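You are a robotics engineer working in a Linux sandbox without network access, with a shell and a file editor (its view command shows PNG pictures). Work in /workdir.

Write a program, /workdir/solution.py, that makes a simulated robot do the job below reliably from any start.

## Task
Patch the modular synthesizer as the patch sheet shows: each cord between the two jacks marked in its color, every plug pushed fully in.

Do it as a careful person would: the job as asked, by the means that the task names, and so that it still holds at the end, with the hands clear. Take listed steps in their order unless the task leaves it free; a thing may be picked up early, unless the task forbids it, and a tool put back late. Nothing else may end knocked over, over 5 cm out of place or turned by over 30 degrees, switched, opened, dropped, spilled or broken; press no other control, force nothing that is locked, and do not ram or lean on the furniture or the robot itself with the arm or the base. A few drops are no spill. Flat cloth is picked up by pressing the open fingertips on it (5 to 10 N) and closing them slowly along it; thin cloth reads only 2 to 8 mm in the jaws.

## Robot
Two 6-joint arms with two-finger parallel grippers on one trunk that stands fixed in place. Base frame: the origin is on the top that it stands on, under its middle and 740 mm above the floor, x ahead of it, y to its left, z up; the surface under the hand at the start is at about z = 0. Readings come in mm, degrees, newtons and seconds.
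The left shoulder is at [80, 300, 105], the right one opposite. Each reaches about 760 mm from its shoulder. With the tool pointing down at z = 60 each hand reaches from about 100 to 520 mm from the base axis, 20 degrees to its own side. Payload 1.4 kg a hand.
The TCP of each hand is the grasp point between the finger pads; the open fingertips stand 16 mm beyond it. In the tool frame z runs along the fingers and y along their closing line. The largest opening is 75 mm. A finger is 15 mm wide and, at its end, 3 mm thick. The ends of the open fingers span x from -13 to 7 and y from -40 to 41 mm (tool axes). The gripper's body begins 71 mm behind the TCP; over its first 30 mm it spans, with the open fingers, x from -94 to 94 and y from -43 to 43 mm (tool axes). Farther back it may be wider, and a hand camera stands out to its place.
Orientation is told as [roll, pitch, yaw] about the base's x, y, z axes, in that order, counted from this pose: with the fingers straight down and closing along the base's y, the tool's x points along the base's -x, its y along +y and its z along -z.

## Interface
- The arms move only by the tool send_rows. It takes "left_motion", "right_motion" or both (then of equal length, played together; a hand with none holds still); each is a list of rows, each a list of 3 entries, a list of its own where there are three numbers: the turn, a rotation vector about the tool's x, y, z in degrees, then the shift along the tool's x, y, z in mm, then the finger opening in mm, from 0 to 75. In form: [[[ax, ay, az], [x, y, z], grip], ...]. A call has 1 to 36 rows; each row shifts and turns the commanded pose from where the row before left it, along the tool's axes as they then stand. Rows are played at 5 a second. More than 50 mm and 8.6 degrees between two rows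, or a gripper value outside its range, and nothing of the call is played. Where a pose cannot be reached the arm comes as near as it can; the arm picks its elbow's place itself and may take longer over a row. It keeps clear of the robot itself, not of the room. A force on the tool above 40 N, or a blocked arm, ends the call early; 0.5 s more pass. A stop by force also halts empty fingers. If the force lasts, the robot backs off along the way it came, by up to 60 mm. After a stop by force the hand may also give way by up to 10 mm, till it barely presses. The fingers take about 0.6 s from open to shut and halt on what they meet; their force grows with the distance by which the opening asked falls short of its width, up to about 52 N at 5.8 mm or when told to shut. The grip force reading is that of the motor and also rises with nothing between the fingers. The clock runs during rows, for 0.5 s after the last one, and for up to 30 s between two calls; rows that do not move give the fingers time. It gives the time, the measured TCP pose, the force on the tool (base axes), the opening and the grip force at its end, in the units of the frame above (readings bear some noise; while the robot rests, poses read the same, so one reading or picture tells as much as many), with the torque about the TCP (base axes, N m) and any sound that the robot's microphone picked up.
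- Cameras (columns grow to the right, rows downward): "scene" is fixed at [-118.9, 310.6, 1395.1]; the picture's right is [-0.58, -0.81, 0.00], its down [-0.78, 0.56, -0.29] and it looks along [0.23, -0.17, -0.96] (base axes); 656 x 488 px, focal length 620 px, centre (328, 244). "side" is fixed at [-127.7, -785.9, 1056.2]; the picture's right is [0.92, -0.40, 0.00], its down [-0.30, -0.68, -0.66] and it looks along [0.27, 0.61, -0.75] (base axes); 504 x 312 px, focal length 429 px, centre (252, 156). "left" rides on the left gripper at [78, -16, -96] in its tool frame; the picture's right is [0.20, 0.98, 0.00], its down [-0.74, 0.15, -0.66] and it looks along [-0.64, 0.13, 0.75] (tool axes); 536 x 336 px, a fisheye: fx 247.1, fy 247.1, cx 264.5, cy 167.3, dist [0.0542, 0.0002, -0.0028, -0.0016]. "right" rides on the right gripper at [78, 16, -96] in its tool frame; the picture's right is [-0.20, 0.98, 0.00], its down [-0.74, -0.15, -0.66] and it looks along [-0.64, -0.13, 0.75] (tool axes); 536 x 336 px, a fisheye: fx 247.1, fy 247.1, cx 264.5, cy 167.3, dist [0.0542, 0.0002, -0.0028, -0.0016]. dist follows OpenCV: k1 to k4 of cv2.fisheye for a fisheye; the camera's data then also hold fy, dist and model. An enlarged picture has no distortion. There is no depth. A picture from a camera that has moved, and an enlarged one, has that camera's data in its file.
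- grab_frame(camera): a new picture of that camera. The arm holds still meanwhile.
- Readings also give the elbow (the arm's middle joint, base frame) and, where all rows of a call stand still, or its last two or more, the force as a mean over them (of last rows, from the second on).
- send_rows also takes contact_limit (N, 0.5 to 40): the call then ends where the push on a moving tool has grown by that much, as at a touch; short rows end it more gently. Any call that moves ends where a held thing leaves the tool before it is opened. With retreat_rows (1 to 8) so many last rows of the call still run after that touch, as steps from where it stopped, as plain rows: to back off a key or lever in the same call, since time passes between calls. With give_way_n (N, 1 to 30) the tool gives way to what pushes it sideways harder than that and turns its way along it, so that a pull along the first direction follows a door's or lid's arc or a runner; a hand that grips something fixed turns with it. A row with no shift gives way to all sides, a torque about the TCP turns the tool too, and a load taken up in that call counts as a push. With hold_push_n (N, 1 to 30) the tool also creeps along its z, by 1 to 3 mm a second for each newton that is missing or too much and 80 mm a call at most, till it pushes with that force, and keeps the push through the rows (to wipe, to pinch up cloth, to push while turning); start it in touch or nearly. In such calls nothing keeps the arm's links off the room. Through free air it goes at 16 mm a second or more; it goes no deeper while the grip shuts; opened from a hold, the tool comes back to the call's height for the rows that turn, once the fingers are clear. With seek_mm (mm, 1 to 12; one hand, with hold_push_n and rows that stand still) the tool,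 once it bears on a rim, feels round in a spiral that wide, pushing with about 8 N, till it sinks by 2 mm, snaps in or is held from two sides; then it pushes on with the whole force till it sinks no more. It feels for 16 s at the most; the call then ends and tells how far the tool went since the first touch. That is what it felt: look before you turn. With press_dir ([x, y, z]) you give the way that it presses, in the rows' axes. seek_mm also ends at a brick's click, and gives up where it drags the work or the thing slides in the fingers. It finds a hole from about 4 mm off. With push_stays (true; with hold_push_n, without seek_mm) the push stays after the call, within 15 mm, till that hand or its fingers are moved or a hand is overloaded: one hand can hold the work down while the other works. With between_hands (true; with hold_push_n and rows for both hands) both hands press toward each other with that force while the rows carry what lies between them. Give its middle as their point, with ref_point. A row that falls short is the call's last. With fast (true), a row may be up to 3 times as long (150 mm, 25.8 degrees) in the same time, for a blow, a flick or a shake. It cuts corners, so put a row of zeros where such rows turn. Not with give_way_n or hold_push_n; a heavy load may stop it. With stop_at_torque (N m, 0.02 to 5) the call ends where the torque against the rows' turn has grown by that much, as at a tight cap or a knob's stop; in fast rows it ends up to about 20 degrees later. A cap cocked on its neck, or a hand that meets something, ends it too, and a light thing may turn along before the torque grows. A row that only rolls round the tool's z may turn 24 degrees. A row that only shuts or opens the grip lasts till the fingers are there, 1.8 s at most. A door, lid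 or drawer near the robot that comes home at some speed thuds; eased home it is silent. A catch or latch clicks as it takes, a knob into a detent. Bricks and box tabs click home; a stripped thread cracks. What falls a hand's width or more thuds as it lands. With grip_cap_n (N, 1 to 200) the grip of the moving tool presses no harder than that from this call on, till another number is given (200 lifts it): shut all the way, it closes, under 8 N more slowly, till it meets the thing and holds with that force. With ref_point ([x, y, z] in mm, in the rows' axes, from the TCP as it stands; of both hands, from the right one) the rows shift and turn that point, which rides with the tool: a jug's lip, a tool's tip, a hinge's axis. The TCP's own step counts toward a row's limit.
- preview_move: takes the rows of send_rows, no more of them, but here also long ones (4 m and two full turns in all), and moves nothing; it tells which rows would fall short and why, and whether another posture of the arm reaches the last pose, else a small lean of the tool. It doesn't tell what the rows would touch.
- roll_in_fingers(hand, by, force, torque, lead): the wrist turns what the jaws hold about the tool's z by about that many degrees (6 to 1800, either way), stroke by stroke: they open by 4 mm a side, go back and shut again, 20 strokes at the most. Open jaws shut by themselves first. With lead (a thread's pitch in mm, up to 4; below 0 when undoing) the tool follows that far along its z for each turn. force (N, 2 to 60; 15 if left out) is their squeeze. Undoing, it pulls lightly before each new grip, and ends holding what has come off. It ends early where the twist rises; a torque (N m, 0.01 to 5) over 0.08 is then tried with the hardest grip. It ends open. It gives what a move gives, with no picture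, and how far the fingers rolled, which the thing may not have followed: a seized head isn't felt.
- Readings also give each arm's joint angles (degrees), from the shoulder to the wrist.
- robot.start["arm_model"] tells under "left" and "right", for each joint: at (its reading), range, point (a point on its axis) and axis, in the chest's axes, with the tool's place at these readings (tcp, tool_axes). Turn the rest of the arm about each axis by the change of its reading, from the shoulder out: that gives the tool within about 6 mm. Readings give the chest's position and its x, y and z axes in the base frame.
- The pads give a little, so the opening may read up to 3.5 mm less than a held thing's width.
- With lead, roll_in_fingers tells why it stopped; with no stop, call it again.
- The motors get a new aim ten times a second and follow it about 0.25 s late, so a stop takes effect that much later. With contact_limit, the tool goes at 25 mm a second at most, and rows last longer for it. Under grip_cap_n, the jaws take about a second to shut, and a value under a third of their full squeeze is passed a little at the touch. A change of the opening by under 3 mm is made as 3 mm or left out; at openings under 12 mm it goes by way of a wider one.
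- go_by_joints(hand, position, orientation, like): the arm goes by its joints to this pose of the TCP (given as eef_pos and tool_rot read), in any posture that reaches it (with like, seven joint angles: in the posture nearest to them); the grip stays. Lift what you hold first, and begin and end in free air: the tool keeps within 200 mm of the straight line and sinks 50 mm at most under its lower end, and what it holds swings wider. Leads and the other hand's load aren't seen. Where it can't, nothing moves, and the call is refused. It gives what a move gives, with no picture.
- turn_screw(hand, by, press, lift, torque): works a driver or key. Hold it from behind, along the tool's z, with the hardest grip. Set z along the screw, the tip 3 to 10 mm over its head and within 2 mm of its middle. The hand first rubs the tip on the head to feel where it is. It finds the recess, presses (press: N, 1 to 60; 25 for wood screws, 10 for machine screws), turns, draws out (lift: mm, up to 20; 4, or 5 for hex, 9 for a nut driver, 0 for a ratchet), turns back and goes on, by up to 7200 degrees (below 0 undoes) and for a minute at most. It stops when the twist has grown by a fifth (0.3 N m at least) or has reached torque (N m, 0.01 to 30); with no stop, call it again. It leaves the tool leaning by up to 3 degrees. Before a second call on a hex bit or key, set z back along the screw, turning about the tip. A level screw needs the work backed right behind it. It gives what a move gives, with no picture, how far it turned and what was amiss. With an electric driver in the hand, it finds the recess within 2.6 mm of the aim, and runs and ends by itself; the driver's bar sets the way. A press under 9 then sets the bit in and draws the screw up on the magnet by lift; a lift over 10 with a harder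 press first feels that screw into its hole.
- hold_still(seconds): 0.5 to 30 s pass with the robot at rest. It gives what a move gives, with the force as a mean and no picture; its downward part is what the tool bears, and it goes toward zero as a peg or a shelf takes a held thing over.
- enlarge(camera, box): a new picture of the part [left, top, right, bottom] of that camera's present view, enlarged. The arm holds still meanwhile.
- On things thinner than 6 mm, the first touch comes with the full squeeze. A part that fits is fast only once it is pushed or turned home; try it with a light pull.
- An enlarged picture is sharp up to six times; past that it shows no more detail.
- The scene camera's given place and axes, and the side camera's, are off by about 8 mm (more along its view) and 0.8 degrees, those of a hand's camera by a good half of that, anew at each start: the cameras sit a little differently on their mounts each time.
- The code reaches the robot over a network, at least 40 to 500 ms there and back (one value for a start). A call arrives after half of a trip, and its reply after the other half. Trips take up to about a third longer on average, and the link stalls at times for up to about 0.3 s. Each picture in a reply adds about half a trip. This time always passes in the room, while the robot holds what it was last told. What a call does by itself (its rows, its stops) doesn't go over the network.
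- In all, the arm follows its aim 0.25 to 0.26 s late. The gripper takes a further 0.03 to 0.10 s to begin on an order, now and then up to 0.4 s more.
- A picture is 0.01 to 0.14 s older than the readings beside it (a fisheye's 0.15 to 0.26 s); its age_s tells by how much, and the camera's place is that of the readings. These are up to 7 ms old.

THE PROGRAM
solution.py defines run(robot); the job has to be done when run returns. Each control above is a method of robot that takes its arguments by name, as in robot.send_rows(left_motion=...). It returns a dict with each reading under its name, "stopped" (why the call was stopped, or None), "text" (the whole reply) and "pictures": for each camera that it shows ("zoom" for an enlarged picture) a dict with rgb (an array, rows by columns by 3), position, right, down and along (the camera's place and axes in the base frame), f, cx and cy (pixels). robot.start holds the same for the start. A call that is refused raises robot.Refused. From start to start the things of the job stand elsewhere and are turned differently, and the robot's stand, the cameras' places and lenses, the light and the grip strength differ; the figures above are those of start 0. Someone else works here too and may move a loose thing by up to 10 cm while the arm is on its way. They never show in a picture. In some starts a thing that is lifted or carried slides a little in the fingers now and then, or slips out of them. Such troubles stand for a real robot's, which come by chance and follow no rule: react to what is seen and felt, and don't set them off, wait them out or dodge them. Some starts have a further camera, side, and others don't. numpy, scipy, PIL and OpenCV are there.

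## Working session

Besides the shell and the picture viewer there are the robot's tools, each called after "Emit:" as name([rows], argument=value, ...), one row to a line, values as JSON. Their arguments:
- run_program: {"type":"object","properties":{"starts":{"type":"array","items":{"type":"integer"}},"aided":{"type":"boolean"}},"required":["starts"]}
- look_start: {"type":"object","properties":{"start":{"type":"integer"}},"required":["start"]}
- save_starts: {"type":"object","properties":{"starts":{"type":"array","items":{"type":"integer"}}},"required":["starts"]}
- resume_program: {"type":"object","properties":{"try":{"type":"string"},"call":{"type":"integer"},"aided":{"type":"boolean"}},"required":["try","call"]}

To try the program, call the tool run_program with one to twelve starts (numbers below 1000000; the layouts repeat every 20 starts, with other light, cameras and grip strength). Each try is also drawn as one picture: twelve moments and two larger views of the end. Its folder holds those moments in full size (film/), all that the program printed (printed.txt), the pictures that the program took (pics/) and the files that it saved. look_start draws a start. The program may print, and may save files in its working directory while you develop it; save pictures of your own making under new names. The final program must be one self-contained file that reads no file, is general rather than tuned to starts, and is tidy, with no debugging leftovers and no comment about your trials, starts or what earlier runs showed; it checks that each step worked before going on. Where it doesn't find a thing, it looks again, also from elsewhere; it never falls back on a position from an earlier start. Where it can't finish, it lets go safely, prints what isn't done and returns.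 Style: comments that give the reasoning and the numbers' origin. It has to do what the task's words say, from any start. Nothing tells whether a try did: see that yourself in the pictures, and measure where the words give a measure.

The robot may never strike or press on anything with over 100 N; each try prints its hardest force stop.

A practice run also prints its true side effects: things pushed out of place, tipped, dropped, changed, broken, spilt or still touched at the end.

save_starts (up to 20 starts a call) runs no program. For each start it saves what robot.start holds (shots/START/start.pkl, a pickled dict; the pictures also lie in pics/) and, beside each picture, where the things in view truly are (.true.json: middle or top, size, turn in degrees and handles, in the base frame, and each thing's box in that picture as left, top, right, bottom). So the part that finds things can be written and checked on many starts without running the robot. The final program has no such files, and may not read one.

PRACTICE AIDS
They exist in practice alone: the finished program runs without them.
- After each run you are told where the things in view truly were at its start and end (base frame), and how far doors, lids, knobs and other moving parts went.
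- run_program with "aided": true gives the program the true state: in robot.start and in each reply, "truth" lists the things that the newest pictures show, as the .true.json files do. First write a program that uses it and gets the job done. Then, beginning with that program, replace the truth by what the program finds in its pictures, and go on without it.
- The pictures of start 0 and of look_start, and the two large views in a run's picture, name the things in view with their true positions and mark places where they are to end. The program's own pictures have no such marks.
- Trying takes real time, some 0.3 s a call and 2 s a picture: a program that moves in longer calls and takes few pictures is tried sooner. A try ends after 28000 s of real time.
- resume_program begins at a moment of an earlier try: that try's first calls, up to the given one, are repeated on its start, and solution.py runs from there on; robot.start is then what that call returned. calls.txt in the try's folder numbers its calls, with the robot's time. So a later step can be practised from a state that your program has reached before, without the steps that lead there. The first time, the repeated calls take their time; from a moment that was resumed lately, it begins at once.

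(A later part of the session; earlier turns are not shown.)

```bash
cd /workdir; cat m/f_plan.py; cat m/c_plug.py
```

```text
# --------------------------------------------------------------------------------- the planning

PINCH = np.array([-3.0, 0, 9])  # where in the tool the pads hold a barrel that lies on the mat
HOLD = 49.0  # and how far from its tip; a little short of the middle, as it creeps outward later
DEEP_PINCH = np.array([-3.0, 0, 6])  # where they can hold one that stands in a jack
UPRIGHT = 67.0  # the angle from the tool's x to a plug that has been swung upright
SWING_LEAN = 90 - UPRIGHT  # so the tool leans this much while it holds a plug vertical
PARKED = np.array([-105.0, 10, 80, 75, 90, 0])  # outward, out of the fixed camera's way
SLACK = 315.0  # of a cord's 370 mm, what is left to span while one end is carried over the case
HELD_LEVEL, HELD_UPRIGHT = (Plug('', PINCH, heading(0, angle)) for angle in (22, UPRIGHT))
FINGER_SHAPE = [  # z in the tool, the two edges' x, thickness
    (16, -6, 5, 3), (4, -17, 7, 5), (-10, -30, 9, 7), (-28, -50, 10, 13), (-46, -94, 10, 19)]


def tool_axes(azimuth, lean, roll=0.0):
    """The tool with its x (camera side) toward the azimuth, the fingers leaning that way."""
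    x, z = heading(azimuth, lean), heading(azimuth, lean - 90)
    return turn(roll * heading(azimuth)) @ np.stack([x, np.cross(z, x), z], 1)


def angle_in_fingers(held):
    return np.degrees(np.arctan2(held.way[2], held.way[0]))


def gripper_points(hand, opening):
    """Points all over the gripper, in the tool: first 8 on the fingertips, last 8 on the camera."""
    shape = np.array(FINGER_SHAPE)
    levels = np.insert(shape.astype(float), range(1, len(shape)), (shape[:-1] + shape[1:]) / 2, 0)
    fingers = [[x, side * (opening / 2 + thick), z] for z, back, front, thick in levels
               for x in np.linspace(back, front, 4 if z > -10 else 7) for side in (-1, 1)]
    body = list(itertools.product(np.linspace(-96, 10, 7), (-43, 0, 43), (-65, -100)))
    camera = hand.mount_p + [13, 0, -15] + list(itertools.product((-12, 12), repeat=3))
    return np.vstack([fingers, body, camera])


def shortfall(value, wanted):
    return max(wanted - value, 0.0)


def cord_needed(plug, point):
    """To span from a plug to a point, as seen from above."""
    return norm((plug.at(PLUG_END) - point)[:2])


@dataclass
class Choice:
    """One way to do a step: the poses that have to be reached, the first being the working one."""
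    cost: float
    poses: list
    opening: float = 2 * BARREL_RADIUS
    aside: np.ndarray = None  # how far the hand stands off the plug's middle to clear a wall
    push_at: np.ndarray = None  # a point of the tool that pushes down in the second pose


def cost_of(choice):
    return np.inf if choice is None else choice.cost


class Planner:
    """Chooses how a hand takes, swings, inserts or lays down a plug among the things there are."""

    def __init__(self, panel, hands, sheet):
        self.panel, self.hands, self.sheet = panel, hands, sheet
        self.standing = {}  # jack: the plug in it, home or not
        self.loose, self.views = [], []

    def lying(self, colour):
        return [plug for plug in self.loose if plug.colour == colour]

    def floor_under(self, point):
        """The height of the panel, the mat or the table."""
        if self.panel.beside(point) < 0:
            return PANEL_TOP + 1
        return MAT_TOP * (self.panel.off_mat(point) < 0)

    def clearance(self, points, but=None):
        """The least distance of points from the synthesizer, the sheet and the standing plugs."""
        gaps = [self.panel.distance(points)]
        gaps += [to_segment(points, *plug.at([0, PLUG_END])) - BARREL_RADIUS
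                 for jack, plug in self.standing.items() if jack != but]
        along, up = unit(self.sheet[0] - self.sheet[7]), unit(self.sheet[8] - self.sheet[0])
        on_sheet = (points - self.sheet[:8].mean(0)) @ np.array([along, up, np.cross(along, up)]).T
        gaps.append(to_box(on_sheet, [-220, -130, -5], [220, 210, 5]))
        return np.min(gaps)

    def own_clearance(self, hand, q, opening):
        """The gripper's distance from its own upper arm, the arms' feet and the mast."""
        p, R, joints, _ = hand.chain.forward(q)
        points = p + gripper_points(hand, opening) @ R.T
        gaps = [to_segment(points, joints[1], joints[2]) - 35,
                to_segment(points, 0 * UP, 900 * UP) - 40]
        for foot in (other.chain.points[0] * [1, 1, 0] for other in self.hands):
            gaps.append(to_segment(points, foot, foot + 105 * UP) - 50)
        return np.min(gaps)

    def cheapest(self, hand, choices):
        """The best choice within reach.

        It costs to be near a joint's end or the robot itself, or stretched out, where the arm's
        errors are least known.
        """
        best = None
        for choice in sorted(choices, key=lambda c: c.cost):
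            if best and choice.cost >= best.cost:
                break
            try:
                joints = [hand.joints_for(*pose, 3) for pose in choice.poses]
            except Unreachable:
                continue
            choice.cost += shortfall(min(map(hand.room, joints)), 10)
            choice.cost += 0.3 * shortfall(joints[0][2], 60)
            if choice.push_at is not None:  # the command for a push lies far beyond the pose
                joints.append(hand.pushing(joints[1], choice.push_at, -28 * UP))
            gaps = [self.own_clearance(hand, q, choice.opening) for q in joints]
            choice.cost += 0.5 * shortfall(min(gaps), 45)
            if min(gaps) > 5 and choice.cost < cost_of(best):
                # The elbow is folded 3 degrees more, as friction's lead may do.
                tightest = joints[np.argmin(gaps)] + [0, 0, 3, 0, 0, 0]
                if min(gaps) > 55 or not hand.meets_itself(tightest):
                    best = choice
        return best

    def viewpoints(self, hand):
        """Joints from which the hand camera sees much of the panel, each unlike those before."""
        foot, found = hand.chain.points[0], []
        for x, y, twist, lean in itertools.product((0, 35, 70), range(-140, 141, 35),
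                                                   (-50, -25, 0, 25, 50), (0, -12, -24)):
            p = self.panel.world([x, y, 95])
            R = tool_axes(180 + 0.7 * azimuth_of(p - foot) + twist, lean)
            eye, marks = hand.eye_at(p, R), self.panel.world(Panel.MARKS)
            count = (eye.sees(marks, 35) & (norm(marks - eye.p) < 290)).sum()
            try:
                q = hand.joints_for(p, R, 10)
            except Unreachable:
                continue
            if count >= 18 and q[2] > 45 and self.own_clearance(hand, q, 30) > 55:
                found.append((count, q))
        left, chosen = [q for _, q in sorted(found, key=lambda pair: -pair[0])], []
        while left and len(chosen) < 10:
            chosen.append(left.pop(0))
            # The last joint's errors turn the camera only a little, so its spread counts less.
            left.sort(key=lambda q: -norm((q - chosen) * [1, 1, 1, 1, 1, 0.4]).min())
        return chosen

    def _grip_at(self, hand, plug, R, opening, others):
        """The choice of having the pads on this plug's barrel; None if they hit something.

        Beside a wall the hand stands off the middle, so that one finger slides down the wall and
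        wedges the plug away from it.
        """
        p = plug.at(HOLD) - R @ PINCH
        shape = gripper_points(hand, opening)
        points = p + shape @ R.T
        on_panel = self.panel.beside(plug.middle) < 0
        # The plug may be seen lower than it can lie; then the floor is off by as much.
        floor = min(self.floor_under(plug.middle), plug.middle[2] - BARREL_RADIUS + 1)
        lift = max(floor - points[:8, 2].min(), 0)
        if lift > 5 or points[shape[:, 2] < -40, 2].min() + lift < floor + 12:
            return None
        p, points = p + lift * UP, points + lift * UP
        away = unit(R[:, 1] * [1, 1, 0])
        away *= np.sign(np.diff(self.panel.distance(plug.middle + np.outer([-1, 1], away))))
        for aside in (0,) if on_panel else (0, 3, 6, 9):
            gap = self.clearance(points[points[:, 2] > floor + 6 * on_panel - 1] + aside * away)
            if gap > (0 if on_panel or aside == 9 else 3):
                break
        else:
            return None
        nudge = min([to_segment(points, *other.at([0, PLUG_END])).min() for other in others
                     if norm(other.middle - plug.middle) > 10], default=99) - BARREL_RADIUS
        cost = (2 * shortfall(gap, 10) + 3 * aside + shortfall(nudge, 4) + 2 * max(lift - 1.5, 0)
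                + (28 - opening) / 2)
        p = p + aside * away
        return Choice(cost, [(p, R), (p + 25 * UP, R)], opening, aside * away)

    def grasp(self, hand, plug, backward=False):
        """How to take a plug: camera side toward its tip, or toward its cord if backward.

        The more the fingers lean toward the tip, the less the plug has to be swung. Beside a wall
        the hand is set askew, so that its body clears; the closing pads turn the plug into line.
        """
        steep = abs(plug.way[2]) > 0.9  # then it can be taken from any side
        liked = -SWING_LEAN if steep else 0 if backward else 24
        skews = range(0, 360, 20) if steep else (0, -15, 15)
        near_wall = not steep and self.panel.distance(plug.middle) <= 60
        rolls = (0, -10, 10, -20, 20, -30, 30) if near_wall else (0,)
        choices = []
        for skew, lean, roll, opening in itertools.product(
                skews, (24, 16, 8, 0, -12, -24), rolls, (28, 22)):
            way = turn(skew * UP) @ plug.way
            R = tool_axes(azimuth_of(way) + 180 * backward, lean, roll)
            R = turn(np.degrees(np.cross(R[:, 1], -way * (R[:, 1] @ way)))) @ R
            choice = self._grip_at(hand, plug, R, opening, self.loose)
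            if choice and (steep or opening - 14 > 0.6 * abs(skew)):
                choice.cost += 0.4 * abs(lean - liked) + 0.25 * abs(roll) + 2 * (skew != 0)
                choices.append(choice)
        return self.cheapest(hand, choices)

    def swing(self, hand, held, other_end):
        """Where to swing a plug upright: poses along the arc, then one clear of the wall.

        The tip goes down behind the back wall and stays there while the hand comes up over it.
        A plug that meets the wall too flat would jam there, so the tool leans more at first.
        """
        angle, reach, choices = angle_in_fingers(held), norm((held.at(0) - PINCH)[::2]), []
        for y, slant, lean in itertools.product(range(-168, 169, 21), (0, -10, 10, -20, 20),
                                                (SWING_LEAN, 30, 37)):
            azimuth = azimuth_of(-self.panel.R[:, 0]) + slant
            tip, R = self.panel.world([BACK_WALL + 2, y, -25]), tool_axes(azimuth, -lean)
            first, poses = (tip - R @ held.at(0), R), []
            dip = np.degrees(np.arcsin(unit(R @ (PINCH - held.at(0)))[2]))
            # The tip should slide up the wall early, where friction then helps it turn, and down
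            # at the end, which presses the plug deeper between the pads. The plug also creeps
            # back in them by about 5 mm, so the arc goes on past the vertical.
            for t, rise in ((0.3, 2), (0.62, 1), (1, -1)):
                R = tool_axes(azimuth, -lean + t * (lean - SWING_LEAN))
                pinch = tip + rise * UP - reach * heading(azimuth, -dip - t * (96 - dip))
                poses.append((pinch - R @ PINCH, R))
            points = first[0] + gripper_points(hand, 14) @ first[1].T
            # Cords arch about 50 mm over their plugs, and the camera should stay out of them.
            arches = [norm(points[-8:].mean(0) - self.panel.world(JACKS[jack] + [25, 0, 70]))
                      for jack in self.standing]
            cost = (0.15 * abs(slant) + 0.1 * shortfall(min(arches, default=99), 90)
                    + 0.1 * shortfall(200, norm((tip - other_end)[:2]))
                    + 0.6 * shortfall(angle + lean, 52) + 0.05 * lean)
            if self.clearance(points) > 6:
                clear = poses[-1][0] - 16 * heading(azimuth) + 4 * UP, R
                choices.append(Choice(cost, [first, *poses, clear]))
        return self.cheapest(hand, choices)

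    def insertion(self, hand, held, jack, opening=26, liked=0):
        """How to hold a plug vertical over a jack: poses with the tip at its mouth, in and over."""
        hole, choices = self.panel.world(JACKS[jack]), []
        for slant in range(-90, 91, 10):
            R = tool_axes(azimuth_of(-self.panel.R[:, 0]) + slant, angle_in_fingers(held) - 90)
            R = turn(np.degrees(np.cross(R @ held.way, -UP))) @ R
            poses = [(hole + height * UP - R @ held.at(0), R) for height in (0, -COLLAR, 18)]
            gap = self.clearance(poses[1][0] + gripper_points(hand, opening) @ R.T, jack)
            if gap > 1:
                choices.append(Choice(0.08 * abs(slant - liked) + shortfall(gap, 8), poses,
                                      push_at=held.at(0)))
        return self.cheapest(hand, choices)

    def laying(self, hand, held, spot):
        """How to lay a held plug down as the spot shows, as nearly level as the tool allows."""
        angle = angle_in_fingers(held)
        backward = abs(angle) > 90
        lean = np.clip(wrapped(angle + 180 * backward), -25, 20)
        choices = []
        for ease, roll in itertools.product((0, 10), (0, -8, 8, -18, 18)):
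            R = tool_axes(azimuth_of(spot.way) + 180 * backward, lean - ease, roll)
            droop = max(-(R @ held.way)[2] * MIDDLE + SHAFT_RADIUS - BARREL_RADIUS, 0)
            place = Plug(spot.colour, spot.middle + droop * UP, spot.way)
            choice = self._grip_at(hand, place, R, 26, [])
            if choice:
                choice.cost += 0.2 * abs(roll) + 0.3 * ease
                choices.append(choice)
        return self.cheapest(hand, choices)

    def spots(self, plug, end):
        """(cost, plug) for free places on the mat that the cord reaches from its other end."""
        places = [(x, side * y) for x in (10, 60, 110, 160) for y in range(240, 420, 20)
                  for side in (-1, 1)] + [(x, y) for x in (190, 205) for y in range(-240, 241, 30)]
        others = [other for other in self.loose if norm(other.middle - plug.middle) > 1]
        cords = [np.max([tint_of(view, c) for c in COLOURS if c != plug.colour], 0)
                 for view in self.views]
        found = []
        for (x, y), slant in itertools.product(places, range(-120, 121, 20)):
            spot = Plug(plug.colour, self.panel.world([x, y, MAT_TOP + BARREL_RADIUS - PANEL_TOP]),
                        self.panel.R @ heading(180 + slant))
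            line = spot.at(np.arange(0, PLUG_END + 25, 3))
            gap = min([to_segment(line, *other.at([0, PLUG_END])).min() for other in others],
                      default=99)
            if gap < 27 or self.panel.beside(line).min() < 10 or \
< truncated lines 275-279 >
...deways by up to 25 mm.
            rolled = line[:25] + np.multiply.outer([-25, 25], np.cross(UP, spot.way))[:, None]
            span = cord_needed(spot, end)
            found.append((0.05 * span + 0.5 * shortfall(SLACK - 55, span) + 0.03 * abs(slant)
                          + 4 * covered + shortfall(self.panel.beside(rolled).min(), 28), spot))
        return sorted(found, key=lambda pair: pair[0])

    def lookout(self, hand, point, slant=0, lean=0):
        """How to hold the camera so that it sees a point, clear of the fingers and the case.

        It is turned aside by about slant, and looks down 20 degrees less steeply than the fingers.
        """
        choices = []
        for aside, tip in itertools.product(range(-90, 91, 30), (10, 0, -15, -30)):
            R = self.panel.R @ tool_axes(180 + aside, tip)
            eye = point - 270 * R @ heading(180, 70)
            hidden = shortfall(self.panel.distance(np.linspace(point, eye, 40)).min(), 7)
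            p = eye - R @ hand.mount_p
            if self.clearance(p + gripper_points(hand, 30) @ R.T) > 55:
                cost = 3 * hidden + 0.1 * abs(aside - slant) + 0.3 * abs(tip - lean)
                choices.append(Choice(cost, [(p, R)]))
        return self.cheapest(hand, choices)
# ------------------------------------------------------------------------------------ the plugs
# A quarter-inch plug, measured from its tip: the shaft, a metal collar, the coloured barrel and
# a tapered strain relief. Collar and barrel are equally thick.

COLLAR, BARREL, MIDDLE, RELIEF, PLUG_END = 30.0, 38.5, 50.0, 61.0, 72.0
SHAFT_RADIUS, BARREL_RADIUS = 3.175, 7.0
# Each colour's range of hue, and the saturation that the beige mat itself shows in that range.
COLOURS = {'red': (-15, 11, 0.1), 'orange': (19, 35, 0.3), 'yellow': (42, 66, 0.25),
           'green': (90, 155, 0.1), 'blue': (200, 240, 0.1), 'purple': (255, 310, 0.1)}


def colourfulness(rgb, colour):
    """How strongly each pixel shows this colour, from 0 to about 0.7."""
    low, high, floor = COLOURS[colour]
    red, green, blue = cv2.split(rgb.astype(np.float32))
    # In glare the red of orange is cut off. It would pass for yellow, which has less blue in it.
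    glare = np.clip((red - 238) / 12, 0, 1) * np.clip((blue / (green + 1) - 0.38) / 0.08, 0, 1)
    red += glare * (green < 245) * np.maximum(2 * green - blue - red, 0)
    hue, saturation, value = cv2.split(cv2.cvtColor(np.dstack([red, green, blue]),
                                                    cv2.COLOR_RGB2HSV))
    beyond = np.abs(wrapped(hue - (low + high) / 2)) - (high - low) / 2
    saturation = saturation * value / (value + 12)  # the hue of a nearly black pixel is noise
    return np.clip(1 - beyond / 6, 0, 1) * np.maximum(saturation - floor, 0)


def tint_of(view, colour):
    if colour not in view.maps:
        view.maps[colour] = colourfulness(view.rgb, colour)
    return view.maps[colour]


@dataclass
class Plug:
    colour: str
    middle: np.ndarray  # of the barrel
    way: np.ndarray  # unit vector toward the tip
    score: float = 0.0

    def at(self, from_tip):
        return self.middle + np.multiply.outer(MIDDLE - np.asarray(from_tip, float), self.way)

    def is_like(self, other):
        return bool(self.colour == other.colour and norm(self.middle - other.middle) < 15
                    and self.way @ other.way > 0.7)

    def moved_along_sight(self, eye, by):
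        """The pose that looks the same from the eye, with the tip so much farther along its way."""
        sight = self.at(0) - eye
        tip, sight = sight * (1 + by / (sight @ self.way)), unit(self.at(BARREL) - eye)
        depth = np.sqrt(max(BARREL ** 2 - norm(np.cross(tip, sight)) ** 2, 0))
        way = unit(tip - sight * (tip @ sight - depth))
        return Plug(self.colour, eye + tip - MIDDLE * way, way, self.score)

    def seen_from(self, p, R):
        return Plug(self.colour, (self.middle - p) @ R, self.way @ R, self.score)

    def carried_by(self, p, R):
        return Plug(self.colour, p + R @ self.middle, R @ self.way, self.score)


def outline():
    """The plug's edges in pieces of five points, and whether each piece bounds the colour.

    A point is: distance from the tip, offset to the side, offset toward the camera, the same for
    an end face (whose far rim is the outline if it is turned to the camera), offset along the
    picture of the axis; then the outward direction, as to the side and along the axis.
    """
    pieces, t = [], np.linspace(0, 1, 5)

    def add(coloured, *columns):
        pieces.append((np.stack(np.broadcast_arrays(*columns), -1), coloured))

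    for side in (-1, 1):
        for start in (3, 12, 21):
            add(False, start + 7 * t, side * SHAFT_RADIUS, 0, 0, 0, side, 0)
        add(False, COLLAR + 1 + 6 * t, side * BARREL_RADIUS, 0, 0, 0, side, 0)
        for start in (BARREL + 1, MIDDLE):
            add(True, start + 10 * t, side * BARREL_RADIUS, 0, 0, 0, side, 0)
        angle = side * np.radians(40 * t)
        add(False, SHAFT_RADIUS, SHAFT_RADIUS * np.sin(angle), 0, 0, SHAFT_RADIUS * np.cos(angle),
            np.sin(angle), np.cos(angle))
        for start in (5, 35):
            angle = side * np.radians(start + 25 * t)
            add(True, BARREL, BARREL_RADIUS * np.sin(angle), BARREL_RADIUS * np.cos(angle),
                0, 0, 0, 1)
        angle = side * np.radians(42 + 22 * t)
        across, depth = BARREL_RADIUS * np.sin(angle), BARREL_RADIUS * np.cos(angle)
        add(False, COLLAR, across, 0, depth, 0, 0, 1)
        add(True, RELIEF, across, 0, -depth, 0, 0, -1)
    return np.concatenate([p for p, _ in pieces]), np.array([c for _, c in pieces])


OUTLINE, COLOURED = outline()
FLANKS = COLOURED & (OUTLINE[::5, 6] == 0)  # the barrel's sides, which fingers on it partly hide


def outline_points(view, middles, ways):
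    """The outline's points and outward directions for many poses of a plug."""
    sight = unit(middles - view.p)
    facing = np.sum(sight * ways, -1, keepdims=True)
    side = unit(np.cross(ways, sight))
    near, along = unit(facing * ways - sight), unit(ways - facing * sight)
    directions = np.stack([ways, side, near, near * np.sign(facing), along], 1)
    offsets = np.c_[MIDDLE - OUTLINE[:, 0], OUTLINE[:, 1:5]]
    return middles[:, None] + offsets @ directions, OUTLINE[:, 5:] @ np.stack([side, along], 1)


def edge_strengths(view, colour, middles, ways, width):
    """For many poses, the contrast across each piece of the outline, width mm to either side."""
    blur = round(max(0.6, 0.6 * width * view.f / norm(middles[0] - view.p)), 1)
    if blur not in view.maps:
        # The logarithm makes an edge in the gripper's shadow count as much as one in the light.
        view.maps[blur] = cv2.GaussianBlur(np.log(view.rgb + np.float32(20)) / 3, (0, 0), blur)
    if (colour, blur) not in view.maps:
        view.maps[colour, blur] = cv2.GaussianBlur(tint_of(view, colour), (0, 0), blur)
    points, outward = outline_points(view, middles, ways)
    inside, outside = points - width * outward, points + width * outward
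    step = np.dstack([view.sample(layer, inside) - view.sample(layer, outside)
                      for layer in (view.maps[colour, blur], view.maps[blur])])
    step = step * (view.sees(inside) & view.sees(outside))[..., None]
    step = step.reshape(len(middles), -1, 5, 4).mean(2)
    return np.where(COLOURED, step[..., 0], norm(step[..., 1:]))


def softened(strengths):
    """Roots keep a single strong edge from outvoting many weak ones."""
    return np.sign(strengths) * np.sqrt(np.abs(strengths) + 0.01) - 0.1


def outline_score(strengths, metal, flanks=1.0):
    return np.average(softened(strengths), -1, np.select([FLANKS, COLOURED], [flanks, 1], metal))


def fit_plug(views, guess, side, spread, widths, tries=600, flanks=1.0):
    """The pose near a guess whose outline fits the views best, by ever narrower random trials.

    spread is how far the guess may be off: in mm along the plug, toward side and across both,
    then in degrees toward side and across. widths go from coarse to fine.
    """
    side = unit(side - guess.way * (side @ guess.way))
    frame = np.array([guess.way, side, np.cross(guess.way, side)])
    rng, spread = np.random.default_rng(0), np.array(spread, float)
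    mean, scatter = np.zeros(5), np.eye(5)
    for width in np.repeat(widths, 3):
        trials = rng.multivariate_normal(mean, scatter, tries)
        x = trials * spread
        middles, ways = guess.middle + x[:, :3] @ frame, heading(x[:, 3], x[:, 4]) @ frame
        # At a coarse width the shaft's reflections would mislead, so the colour leads there.
        scores = np.mean([outline_score(edge_strengths(view, guess.colour, middles, ways, width),
                                        0.4 if width > 1 else 1.0, flanks) for view in views], 0)
        order = np.argsort(0.004 * (trials ** 2).sum(1) - scores)[:tries // 10]
        mean = trials[order[:tries // 30]].mean(0)
        scatter = 1.5 * np.cov(trials[order].T) + np.diag(np.minimum(
            0.25 * width * np.array([1, 1, 1, 2, 2]) / spread, 0.5) ** 2)
    best = order[:tries // 30]
    return Plug(guess.colour, middles[best].mean(0), unit(ways[best].mean(0)), scores[order[0]])


# Patches of a plug (from, to, offsets to the side) and what its colour counts there: the barrel,
# the strain relief, beside the relief, the shaft. These weights and those in likeness come from
# a logistic fit to labelled pictures.
PATCHES = [(42, 58, (-5, -2.5, 0, 2.5, 5), 9), (64, 72, (-1.5, 0, 1.5), 7), (65, 71, (-8, 8), -6),
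           (6, 26, (-1.5, 1.5), -11)]


def in_sight(view, colour, points):
    """For each point, 1 if it is in the picture and no cord of another colour covers it."""
    if (colour, 'others') not in view.maps:
        others = np.max([tint_of(view, other) for other in COLOURS if other != colour], 0)
        view.maps[colour, 'others'] = np.clip((0.25 - others) / 0.1, 0, 1)
    return view.sample(view.maps[colour, 'others'], points)


def colouring(view, colour, middles, ways):
    """For many poses, how well the colour keeps to the barrel and the cord: 16 at best."""
    axes = np.stack([ways, unit(np.cross(ways, middles - view.p))], 1)
    total, level = 0, None
    for start, end, offsets, weight in PATCHES:
        points = middles[:, None] + np.array(list(itertools.product(
            MIDDLE - np.linspace(start, end, 6), offsets))) @ axes
        tints = view.sample(tint_of(view, colour), points)
        if level is None:  # a highlight halves the barrel's own saturation
            level = 0.5 * np.percentile(tints, 85, 1)[:, None] + 0.02
        washed_out = (view.sample(view.rgb, points)[..., :2] > [232, 212]).all(-1) & (tints < level)
        free = in_sight(view, colour, points) * ~washed_out
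        # What is covered or lost in glare counts a little, as if it were half coloured.
        total += weight * np.average(free * np.minimum(tints / level, 1) + (1 - free) / 2, 1,
                                     0.1 + 0.9 * free)
    return total


def likeness(view, plug):
    """The log odds that a plug is truly there: both its barrel and its metal have to show."""
    pose = plug.middle[None], plug.way[None]
    strengths = edge_strengths(view, plug.colour, *pose, 1.0)[0]
    free = in_sight(view, plug.colour, outline_points(view, *pose)[0]).reshape(-1, 5).mean(1)
    parts = [max((softened(strengths) * free)[part].sum() / (0.3 + 0.7 * free)[part].sum(), 0)
             for part in (COLOURED, ~COLOURED)]
    return 45 * np.sqrt(np.prod(parts)) + colouring(view, plug.colour, *pose)[0] - 21


def lying_plugs(view, colour, panel):
    """What may be plugs of a colour on the mat or the panel, with their likeness as the score."""
    per_mm = view.f / norm(view.at_height(view.size / 2, MAT_TOP) - view.p)
    # A barrel is a spot of colour that is wider than the cord and narrower than the table.
    spots = cv2.GaussianBlur(tint_of(view, colour), (0, 0), 4 * per_mm)
    spots -= cv2.GaussianBlur(spots, (0, 0), 12 * per_mm)
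    highest = cv2.dilate(spots, np.ones((int(14 * per_mm) | 1,) * 2))
    peaks = sorted(np.argwhere((spots == highest) & (spots > 0.01)), key=lambda p: -spots[tuple(p)])
    along, across, azimuth = np.mgrid[-4:7:4, -3:4:3, 0:360:10].reshape(3, -1)
    ways, guesses = heading(azimuth), []
    shifts = along[:, None] * ways + across[:, None] * heading(azimuth + 90)
    for row, column in peaks[:16]:
        on_top, on_mat = (view.at_height([column, row], z + BARREL_RADIUS)
                          for z in (PANEL_TOP, MAT_TOP))
        if panel.local(on_mat)[0] > MAT_BACK + 30:  # the sheet has coloured spots too
            continue
        # Near the case's edge a spot may be on top of it or down beside it.
        inside = -panel.beside(on_top)
        for spot in [on_top] * int(inside > -2) + [on_mat] * int(inside < 8):
            middles = spot + shifts
            scores = 45 * outline_score(edge_strengths(view, colour, middles, ways, 2.5), 0.7) \
                + 0.5 * colouring(view, colour, middles, ways)
            turned = ways @ ways[scores.argmax()] < -0.7  # the other way round is tried as well
            guesses += [Plug(colour, middles[k], ways[k], scores[k])
                        for k in (scores.argmax(), np.where(turned, scores, -np.inf).argmax())]
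    found = []
    for guess in sorted(guesses, key=lambda plug: -plug.score)[:5]:
        if guess.score > 8:
            plug = fit_plug([view], guess, np.cross(UP, guess.way), [3, 2, 1, 10, 10], (2, 1), 150)
            sunk = max(-panel.distance(plug.at([2, 15, 30, 45, 60])).min(), 0)  # into the case
            # Beyond the mat, the grain of a wooden table can pass for an orange plug.
            plug.score = likeness(view, plug) - 0.4 * sunk - 4 * (panel.off_mat(plug.middle) > 15)
            # The wooden cheeks are orange too, and as wide as a barrel.
            sight = plug.middle + np.outer(np.arange(-8, 90, 4), unit(view.p - plug.middle))
            if panel.cheeks(sight).min() > 0.5 and view.sees(plug.at([15, 68])).all():
                found.append(plug)
    return found


def colour_share(view, plug):
    """How much of a standing plug shows its colour from above; a half if cords cover it."""
    points = plug.at([BARREL + 8, RELIEF])[:, None] + 4 * heading(np.arange(0, 360, 30))
    free = in_sight(view, plug.colour, points) > 0.5
    coloured = view.sample(tint_of(view, plug.colour), points) > 0.08
    return coloured[free].mean() if free.mean() > 0.5 else 0.5


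def drawn_back(view, plug):
    """How far the barrel is seen behind this pose, along its axis; None if it isn't seen."""
    shifts = np.arange(-8, 26, 0.25)
    scores = outline_score(edge_strengths(view, plug.colour, plug.at(MIDDLE + shifts),
                                          np.tile(plug.way, (len(shifts), 1)), 0.8), 0.0)
    return shifts[scores.argmax()] if scores.max() > 0.12 else None
```

```bash
cd /workdir; cat m/a_geom.py; cat dbg.py; cat lib.py
```

```text
"""Patch a modular synthesizer as its patch sheet shows.

The fixed camera finds the synthesizer, the sheet and the plugs. The arms' readings are off by
centimetres, so each hand first learns its own errors from pictures of the front panel. A plug is
picked off the mat with a light pinch, swung upright between the pads against the synthesizer's
back wall, measured in the hand camera, set into its jack and pushed until it snaps home.
A plug that is too far from its jack, or lies the wrong way round, is first laid down nearer.

Lengths are in mm, angles in degrees, forces in N. "The world" is the base frame as the fixed
camera sees it.
"""
import collections
import copy
import functools
import itertools
import re
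from dataclasses import dataclass

import cv2
import numpy as np
from scipy.optimize import least_squares
from scipy.spatial.transform import Rotation

UP = np.array([0.0, 0.0, 1.0])
TOOL_DOWN = np.diag([-1.0, 1.0, -1.0])  # the tool's axes at orientation [0, 0, 0]


class Trouble(Exception):
    """A step did not work; the caller looks again and tries anew."""


class Unreachable(Trouble):
    """A pose lies outside the joints' range."""


# ---------------------------------------------------------------------------------- geometry

def norm(v):
    return np.linalg.norm(v, axis=-1)


def unit(v):
    v = np.asarray(v, float)
    return v / (norm(v)[..., None] + 1e-12)


def turn(vector):
    """Rotation matrix of a rotation vector."""
    return cv2.Rodrigues(np.radians(np.asarray(vector, float)))[0]


def turn_vector(matrix):
    return Rotation.from_matrix(matrix).as_rotvec(degrees=True)


def heading(azimuth, rise=0.0):
    """Unit vectors from their azimuth and their angle above the horizontal."""
    a, r = np.broadcast_arrays(np.radians(azimuth), np.radians(rise))
    return np.stack([np.cos(a) * np.cos(r), np.sin(a) * np.cos(r), np.sin(r)], -1)


def azimuth_of(v):
    return np.degrees(np.arctan2(v[1], v[0]))


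def wrapped(angle):
    return (angle + 180) % 360 - 180


def to_segment(points, a, b):
    """Distance of points from the segment a-b."""
    t = np.clip((points - a) @ (b - a) / ((b - a) @ (b - a) + 1e-9), 0, 1)
    return norm(points - a - t[..., None] * (b - a))


def to_box(points, low, high):
    """Distance of points from a box, negative inside."""
    d = np.maximum(np.subtract(low, points), points - high)
    return norm(np.maximum(d, 0)) + np.minimum(d.max(-1), 0)


def grid(x0, x1, y0, y1, z, per_mm):
    """Points of a level rectangle, laid out like a picture from above: x up, y to the left."""
    x, y = np.meshgrid(x1 - np.arange((x1 - x0) * per_mm) / per_mm,
                       y1 - np.arange((y1 - y0) * per_mm) / per_mm, indexing='ij')
    return np.stack([x, y, np.full_like(x, z)], -1)


def fine_peak(score, row, column):
    """(column, row) of a peak to a fraction of a pixel, by a parabola through its neighbours."""
    def shift(left, middle, right):
        return 0.5 * (left - right) / min(left - 2 * middle + right, -1e-9)
    return np.array([column + shift(*score[row, column - 1:column + 2]),
                     row + shift(*score[row - 1:row + 2, column])])


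class View:
    """A picture with the camera that took it; the columns of R are right, down and along."""

    def __init__(self, picture):
        self.rgb = picture['rgb']
        self.p = np.array(picture['position'], float)
        axes = np.stack([picture['right'], picture['down'], picture['along']], 1)
        self.R = Rotation.from_matrix(axes).as_matrix()
        self.f = picture['f']
        self.centre = np.array([picture['cx'], picture['cy']])
        self.fisheye = np.array(picture['dist']) if picture.get('model') == 'fisheye' else None
        self.size = np.array(self.rgb.shape[1::-1])
        self.maps = {}  # what has been worked out from the picture
        self.marks = 0  # of the panel, by which the camera's place was found

    def placed(self, p, R):
        view = copy.copy(self)
        view.p, view.R = p, R
        return view

    def moved(self, change):
        """The same picture with the camera shifted by change[:3] and turned by change[3:]."""
        return self.placed(self.p + change[:3], turn(change[3:6]) @ self.R)

    def _bent(self, angle):
        return angle * np.polyval(np.r_[self.fisheye[::-1], 1], angle * angle)

    def pixel(self, points):
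        d = (np.asarray(points, float) - self.p) @ self.R
        if self.fisheye is None:
            return self.centre + self.f * d[..., :2] / np.maximum(d[..., 2:], 1e-3)
        r = norm(d[..., :2]) + 1e-9
        angle = np.minimum(np.arctan2(r, d[..., 2]), 1.6)
        return self.centre + self.f * d[..., :2] * (self._bent(angle) / r)[..., None]

    def ray(self, pixels):
        m = (np.asarray(pixels, float) - self.centre) / self.f
        if self.fisheye is None:
            return np.concatenate([m, np.ones_like(m[..., :1])], -1) @ self.R.T
        r, table = norm(m)[..., None] + 1e-9, np.linspace(0, 1.6, 400)
        angle = np.interp(r, self._bent(table), table)
        return np.concatenate([m * np.sin(angle) / r, np.cos(angle)], -1) @ self.R.T

    def at_height(self, pixels, z):
        d = self.ray(pixels)
        return self.p + d * ((z - self.p[2]) / np.minimum(d[..., 2], -1e-3))[..., None]

    def sees(self, points, margin=0):
        uv = self.pixel(points)
        return ((uv > margin) & (uv < self.size - 1 - margin)).all(-1)

    def sample(self, image, points):
        """What an image of this view holds where the points (rows by columns by 3) appear."""
        uv = self.pixel(points).astype(np.float32)
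        return cv2.remap(image, uv[..., 0], uv[..., 1], cv2.INTER_LINEAR)

    def box_round(self, point, radius, square):
        """A box for enlarge that shows so many mm to each side of the point, if it can."""
        half = np.full(2, self.f * radius / norm(point - self.p))
        if not square:
            half[0] *= self.size[0] / self.size[1]
        half = half * min(1, (self.size / 2 / half).min())
        middle = np.clip(self.pixel(point), half, self.size - half)
        return [int(v) for v in np.r_[middle - half, middle + half]]

    @property
    def whiteness(self):
        """The weakest colour channel: print and metal are bright in it, coloured cords dark."""
        return self.rgb.min(2).astype(np.float32)



# ---------------- development only
import pickle,time,os,functools,traceback
np.set_printoptions(precision=1,suppress=True,linewidth=200)
LOGF=open('log.txt','w'); J={}; T0=time.time()
def log(*a):
    j=J.get('job'); t=max(h.reply['time'] for h in j.hands) if j else 0
    print('%4.0f'%t,*a,file=LOGF,flush=True)
def fp(p,loc=True):
    pan=J['job'].panel; m=pan.local(p.middle) if loc else p.middle; w=p.way@pan.R if loc else p.way
    if not loc: return '%s %.0f,%.0f a%.0f s%.2f'%(m.round().astype(int)[::2],m[1],wrapped(azimuth_of(w)),angle_in_fingers(p),p.score)
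    return '%s%s az%.0f r%.0f'%(p.colour[0],m.round().astype(int),azimuth_of(w)%360,np.degrees(np.arcsin(w[2])))
N=[0]
def save(tag,im):
    N[0]+=1; cv2.imwrite('d%03d_%s.jpg'%(N[0],tag),im[...,::-1],[1,85]); return N[0]
def draw(v,ps):
    im=v.rgb.copy()
    for p in ps:
        for u in v.pixel(outline_points(v,p.middle[None],p.way[None])[0])[0]: cv2.circle(im,tuple(int(x*16) for x in np.clip(u,-99,999)),24 if len(ps)==1 else 10,(255,0,255),-1,cv2.LINE_AA,4)
    return im
def wrap(cls,name,pre=None,post=None):
    f=getattr(cls,name) if cls else globals()[name]
    def g(*a,**k):
        if pre: pre(*a,**k)
        r=f(*a,**k)
        if post: post(r,*a,**k)
        return r
    setattr(cls,name,g) if cls else globals().__setitem__(name,g)
def az(h): return '%.0f'%(azimuth_of(h.pose()[1][:,0]@J['job'].panel.R)%360)
def hs(h): return '%s p%s f%s w%.1f'%(h.side[0],J['job'].panel.local(h.pose()[0]),h.force,h.width)
def keep(tag,**k):
    def plain(o):
        if isinstance(o,View): return dict(cls='View',**{a:(cv2.imencode('.jpg',b[...,::-1],[1,97])[1] if a=='rgb' else b) for a,b in o.__dict__.items() if a!='maps'})
        if isinstance(o,Plug): return dict(cls='Plug',**o.__dict__)
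        if isinstance(o,Panel): return dict(cls='Panel',o=o.o,R=o.R)
        if isinstance(o,dict): return {a:plain(b) for a,b in o.items()}
        if isinstance(o,(list,tuple)): return [plain(b) for b in o]
        return o
    pickle.dump(plain(k),open('k%03d_%s.pkl'%(N[0],tag),'wb'))
class Spy:
    def __init__(s,r): s.r=r; s.truth={}
    def __getattr__(s,n):
        f=getattr(s.r,n)
        if n not in('send_rows','enlarge','go_by_joints','preview_move'): return f
        def g(**k):
            r=f(**k); J[n]=J.get(n,0)+1
            if n=='send_rows' and (r['stopped'] or re.search('short|command|back',r['text'])): log('TEXT',[l for l in r['text'].split('\n') if re.search('short|command|back|stop',l)])
            for x in re.findall('heard:(.*)',r['text']):
                if 'snap' not in x: log('   heard',x)
            if r.get('truth'): J.setdefault('truth',[]).append(r['truth']); J['truth']=J['truth'][-4:]
            return r
        return g
_init=Job.__init__
def _i(s,robot): _init(s,Spy(robot)); J['job']=s
Job.__init__=_i
wrap(Job,'calibrate',post=lambda r,s,h:h.side=='right' and log('cal',[len(h.sightings) for h in s.hands],s.panel.o))
def _sv(r,s):
    n=save('survey',np.vstack([np.hstack([draw(v,s.plan.loose) for v in s.plan.views[k:k+2]]) for k in(0,2)]))
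    keep('survey',views=s.plan.views,panel=s.panel,truth=J.get('truth'),standing=s.plan.standing,loose=s.plan.loose)
    c=s.next_colour(); log('SURVEY',n,'%d/%d'%(len(s.plan.loose),12-len(s.plan.standing)),*[fp(p)+' z%.0f'%p.score for p in s.plan.loose if p.colour==c],'real %.0f'%(time.time()-T0))
wrap(Job,'survey',post=_sv)
def _fit(r,views,guess,side,spread,widths,tries=600,**k):
    if tries>200 and norm(guess.middle)>60:
        n=save('fit',np.hstack([draw(v,[r]) for v in views])); keep('fit',views=views,guess=guess,fit=r)
        log('     fit',n,fp(r),'s%.2f'%r.score,[round(likeness(v,r)) for v in views])
wrap(None,'fit_plug',post=_fit)
def tilt(h,c):
    T=[t for t in (J.get('truth') or [[]])[-1] if t['name']==c+' patch plug' and norm(np.array(t['centre'])-h.pose()[0])<70]
    return 'T%s/%.0f'%([round(t.get('tilt',-1)) for t in T],np.degrees(np.arccos(-(h.pose()[1]@J['job'].held.way)[2])))
_mh=Job.measure_held
def measure_held(s,h,*a):
    g=copy.copy(s.held); J['views']=None
    try: return _mh(s,h,*a)
    finally:
        r=s.held; views=[J['lah']]; n=save('fit',np.hstack([draw(v,[r]) for v in views])); keep('held',views=views,guess=g,fit=r)
        log('     held',n,fp(r,False),'w%.1f'%h.width,'a%.0f'%angle_in_fingers(g),tilt(h,r.colour) if len(a[0])>1 else '')
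Job.measure_held=measure_held
wrap(Job,'look_at_held',post=lambda r,s,h:J.__setitem__('lah',r))
wrap(Job,'pick',pre=lambda s,h,p,b=False:log(' pick',h.side[0],'back' if b else ''),post=lambda r,s,h,p,b=False:log(' picked',hs(h)))
wrap(Job,'reach_standing',pre=lambda s,j,h=None:log(' reach',j))
wrap(Job,'pull_out',post=lambda r,s,h,*a:log('   took',h.side[0],fp(s.held,False),'az',az(h),'w%.1f'%h.width))
def _ln(r,h,*poses,**k):
    if k.get('push') and abs(k['push'][1][2])<1e-6:
        p,R=poses[-1]; t=unit(k['push'][1]); norm(t)>.5 and log('  %.1f>%.0f'%(norm(k['push'][1]),J['job'].panel.local(h.pose()[0]+h.pose()[1]@PINCH)[0]-BACK_WALL))
wrap(Hand,'line',post=_ln)
wrap(Job,'enter',pre=lambda s,h,j:log(' enter',j),post=lambda r,s,h,j:log('   in az',az(h)))
_td=Job.touch_down
def td(h,p,R):
    r=_td(h,p,R); log('   t%.1f'%r); return r
Job.touch_down=staticmethod(td)
wrap(Hand,'command',post=lambda r,h,*a,**k:k.get('opening')==0 and k.get('rest')==7 and not 11<h.width<14.5 and log('   grip w=%.1f az'%h.width,az(h)))
_push=Job.push
def push(h,tip,f):
    n=J.get('send_rows'); J['F']=[]; r=_push(h,tip,f); p,R=h.pose(); log('   pushed',f[-1][0][-1],'n%d'%(J['send_rows']-n),'%.1f'%(PANEL_TOP-(p+R@tip)[2]),'snap' if r else '',*(['F'+','.join(J['F'])] if len(f)>1 else [])); return r
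wrap(Hand,'command',post=lambda r,h,*a,**k:J.setdefault('F',[]).append('%.0f'%norm(h.force)))
wrap(Hand,'is_held_back',post=lambda r,h:np.abs(h.aim_q-h.q).max()>2.5 and log('   LAG' if r else '   lag','held' if J['job'].held else '',h.aim_q-h.q))
wrap(Hand,'anchor',post=lambda r,h:h.anchored or log('   ANCHOR REFUSED',h.q))
Job.push=staticmethod(push)
wrap(Job,'lay_down',pre=lambda s,h,p:log(' lay',h.side,fp(p)))
wrap(Job,'push_home',post=lambda r,s,h,j,again:log('   SEATED' if r else '   REDO',j))
_ff=Job.feel_for_floor
def ff(h,p,R):
    r=_ff(h,p,R); log('   floor %.1f z%.1f e%.1f'%(p[2]-r[2],r[2],h.pose()[0][2]-r[2]),(h.pose()[0]-p)[:2]); return r
Job.feel_for_floor=staticmethod(ff)
wrap(None,'drawn_back',post=lambda r,v,p:(log('   back',r,save('back',draw(v,[p]))),keep('back',views=[v],fit=p,r=r)))
def _si(r,s,view,c):
    if view.p[2]<900: log('  close',save('search',draw(view,[p for p in r if p.score>-6])),*[fp(p)+' z%.0f'%p.score for p in r if p.score>-6]); keep('search',views=[view],panel=s.panel,truth=J.get('truth'),colour=c)
wrap(Job,'sightings',post=_si)
wrap(Job,'forget',pre=lambda s,j:s.held is None and log('  GONE',j))
wrap(Job,'panel_has_moved',post=lambda r,s:r and log('  PANEL MOVED',s.panel.o))
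Missed.__init__=lambda s,m:(Exception.__init__(s,m),log('   missed:',m))[0]
wrap(Hand,'take_bearings',post=lambda r,s,p:r or log('   no bearings'))
wrap(Hand,'settle',post=lambda r,s,p,R,w=0.7:w<=1 and log('   settle',s.pose()[0]-p))
wrap(Job,'inspect',pre=lambda s,j:log(' inspect',j))
wrap(Job,'draw_out',pre=lambda s,c:log(' DRAW OUT',c))
_print=print
def print(*a,**k):
    if 'file' in k: _print(*a,**k)
    else:
        s=J['job']; log('!!',*a,save('trouble',s.scene_at(s.panel.world([60,0,0]),230).rgb))
def run(robot):
    try: s=Job(robot); VARIANT(s); s.work(); s.leave()
    except Exception: log('CRASH',traceback.format_exc().replace('\n',' // ')[-500:])
    s=J['job']; save('end',s.scene_at(s.panel.world([60,0,0]),200).rgb); log('END seated',len(s.seated),'previews',J.get('preview_move'),'real %.0f'%(time.time()-T0))
import glob,pickle,json,sys,time
for f in sorted(glob.glob('/workdir/m/*.py')): exec(compile(open(f).read(),f,'exec'))
np.set_printoptions(precision=1,suppress=True,linewidth=160)
def revive(o):
    if isinstance(o,dict) and 'cls' in o:
        x=object.__new__(globals()[o['cls']]); x.__dict__.update(o)
        if o['cls']=='View':
            x.maps={}
            if x.rgb.ndim<3: x.rgb=cv2.imdecode(x.rgb,1)[...,::-1].copy()
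        return x
    if isinstance(o,dict): return {k:revive(v) for k,v in o.items()}
    if isinstance(o,(list,tuple)): return [revive(i) for i in o]
    return o
def load(f): return revive(pickle.load(open(f,'rb')))
def start(n): return pickle.load(open(f'/workdir/shots/{n}/start.pkl','rb'))
def sheetof(ims,cols,w,out='/workdir/v/a.png'):
    ims=[cv2.resize(i,(w,int(i.shape[0]*w/i.shape[1])),interpolation=cv2.INTER_AREA) for i in ims]; h=max(i.shape[0] for i in ims)
    ims=[np.pad(i if i.ndim==3 else np.dstack([i]*3),((0,h-i.shape[0]),(0,0),(0,0))) for i in ims]; ims+=[ims[0]*0]*(-len(ims)%cols)
    cv2.imwrite(out,np.vstack([np.hstack(ims[k:k+cols]) for k in range(0,len(ims),cols)])[...,::-1].astype(np.uint8))
def dots(im,uv,c=(255,0,255),r=1):
    for u in np.reshape(uv,(-1,2)): cv2.circle(im,tuple(int(round(x*16)) for x in u),int(r*16),c,-1,cv2.LINE_AA,4)
    return im
def pic(f):
    j=json.load(open(f.replace('.png','.json'))); j['rgb']=cv2.imread(f)[...,::-1].copy(); return j
def run_tiles(run):
    "panel and the surveys' tiles of a run"
    fs=sorted(glob.glob('/workdir/runs/%s/pics/*.png'%run),key=lambda f:int(f.split('/')[-1].split('_')[0]))
    sc=View(pic([f for f in fs if 'scene' in f][1])); z=[]
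    for f in fs:
        if 'zoom' in f and json.load(open(f.replace('.png','.json')))['position'][2]>900: z.append(f)
    pan=Panel([View(pic(f)) for f in z[:2]],*rough_panel(sc))
    z=z[3:]; return pan,[[f for f in z[k:k+4]] for k in range(0,len(z)-3,4)]
```

```bash
cd /workdir; grep -h 'END' runs/028_start*/log.txt; grep -h 'END' runs/027_start*/log.txt; for s in 701 706 708 712 715 716; do echo == $s; grep -h '!!\|CRASH\|REDO\|DRAW' runs/028_start$s/log.txt | cut -c1-140; done; echo; grep -h '!!\|CRASH\|REDO\|DRAW' runs/028_start703/log.txt | cut -c1-140
```

```text
2752 END seated 12 previews 28 real 4176
5045 END seated 10 previews 81 real 6085
4347 END seated 12 previews 95 real 5916
3124 END seated 12 previews 69 real 4162
2437 END seated 12 previews 60 real 3752
2564 END seated 12 previews 138 real 3926
2616 END seated 12 previews 91 real 3745
2394 END seated 12 previews 46 real 2816
2165 END seated 12 previews 76 real 2442
5496 END seated 12 previews 65 real 6029
3333 END seated 11 previews 71 real 3983
2084 END seated 12 previews 68 real 2431
2890 END seated 12 previews 107 real 3752
== 701
1575 !! Trying again: the back wall is out of reach. 73
2752 !! All cords are patched and all plugs are home. 133
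== 706
1231    REDO 15
1363 !! Trying again: no jack is within reach. 54
2038 !! Trying again: the back wall is out of reach. 84
2812 !! Trying again: the blue plug would not go into back jack 7. 121
3003    REDO 14
3501 !! Trying again: the purple plug was not taken as it should be. 160
3899 !! Trying again: the right arm stopped (stopped in row 4 (right hand): the held thing left the tool; the commanded pose is now the meas
4008 !! Trying again: a cord holds the hand back. 195
4023 !! Trying again: a cord holds the hand back. 196
4077 !! Trying again: the purple plug was not taken as it should be. 201
4347 !! All cords are patched and all plugs are home. 225
== 708
 351 !! Trying again: the left arm stopped (stopped in row 1 (left hand): the held thing left the tool; the commanded pose is now the measur
 401 !! Trying again: the red plug is not as it was seen. 18
 602 !! Trying again: the left arm stopped (stopped in row 5 (left hand): the held thing left the tool; the commanded pose is now the measur
1972 !! Trying again: the orange plug cannot be taken like this. 88
3124 !! All cords are patched and all plugs are home. 143
== 712
1043 !! Trying again: the left arm stopped (stopped in row 4 (left hand): the held thing left the tool; the commanded pose is now the measur
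2437 !! All cords are patched and all plugs are home. 122
== 715
2564 !! All cords are patched and all plugs are home. 119
== 716
1455 !! Trying again: the orange plug was not taken as it should be. 66
1524 !! Trying again: the orange plug was not taken as it should be. 70
1916 !! Trying again: the blue plug has turned in the fingers. 92
2616 !! All cords are patched and all plugs are home. 129

1762    REDO 2
1902 !! Trying again: the left arm stopped (stopped in row 4 (left hand): the held thing left the tool; the commanded pose is now the measur
1916 !! Trying again: a blue plug cannot be reached. 93
1944 !! Trying again: a blue plug cannot be reached. 96
2122 !! Trying again: a blue plug cannot be reached. 118
2134  DRAW OUT blue
2280 !! Trying again: the blue plug has turned in the fingers. 127
2512 !! Trying again: a blue plug cannot be reached. 146
2725 !! Trying again: a blue plug cannot be reached. 166
2956 !! Trying again: the blue plug is not as it was seen. 192
3137 !! Trying again: a blue plug cannot be reached. 214
3148  DRAW OUT blue
3258 !! Trying again: the blue plug was not taken as it should be. 221
3473 !! Trying again: the blue plug has turned in the fingers. 238
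3562 !! Trying again: the left arm stopped (stopped in row 4 (left hand): the held thing left the tool; the commanded pose is now the measur
3653 !! Trying again: the left arm stopped (stopped in row 5 (left hand): the held thing left the tool; the commanded pose is now the measur
3742 !! Trying again: the left arm stopped (stopped in row 4 (left hand): the held thing left the tool; the commanded pose is now the measur
3959 !! Trying again: the left arm stopped (stopped in row 5 (left hand): the held thing left the tool; the commanded pose is now the measur
4022 !! Trying again: the left arm stopped (stopped in row 5 (left hand): the held thing left the tool; the commanded pose is now the measur
4088 !! Trying again: the left arm stopped (stopped in row 5 (left hand): the held thing left the tool; the commanded pose is now the measur
4140 !! Trying again: the blue plug cannot be taken like this. 285
4153  DRAW OUT blue
4192 !! Trying again: the left arm stopped (stopped in row 8 (left hand): the held thing left the tool; the commanded pose is now the measur
4255 !! Trying again: the left arm stopped (stopped in row 5 (left hand): the held thing left the tool; the commanded pose is now the measur
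4304 !! Trying again: the blue plug cannot be taken like this. 298
4567    REDO 3
4663 !! Trying again: the blue plug cannot be taken like this. 320
4729 !! Trying again: the left arm stopped (stopped in row 5 (left hand): the held thing left the tool; the commanded pose is now the measur
4741 !! Trying again: a blue plug cannot be reached. 328
4781 !! Trying again: the blue plug is not as it was seen. 335
4810 !! Trying again: the blue plug cannot be taken like this. 338
4841 !! Trying again: the blue plug cannot be taken like this. 341
4894 !! Trying again: the left arm stopped (stopped in row 5 (left hand): the held thing left the tool; the commanded pose is now the measur
4924 !! Trying again: the blue plug cannot be taken like this. 349
5045 !! Not done: blue in front jack 3, blue in back jack 7. 361
```

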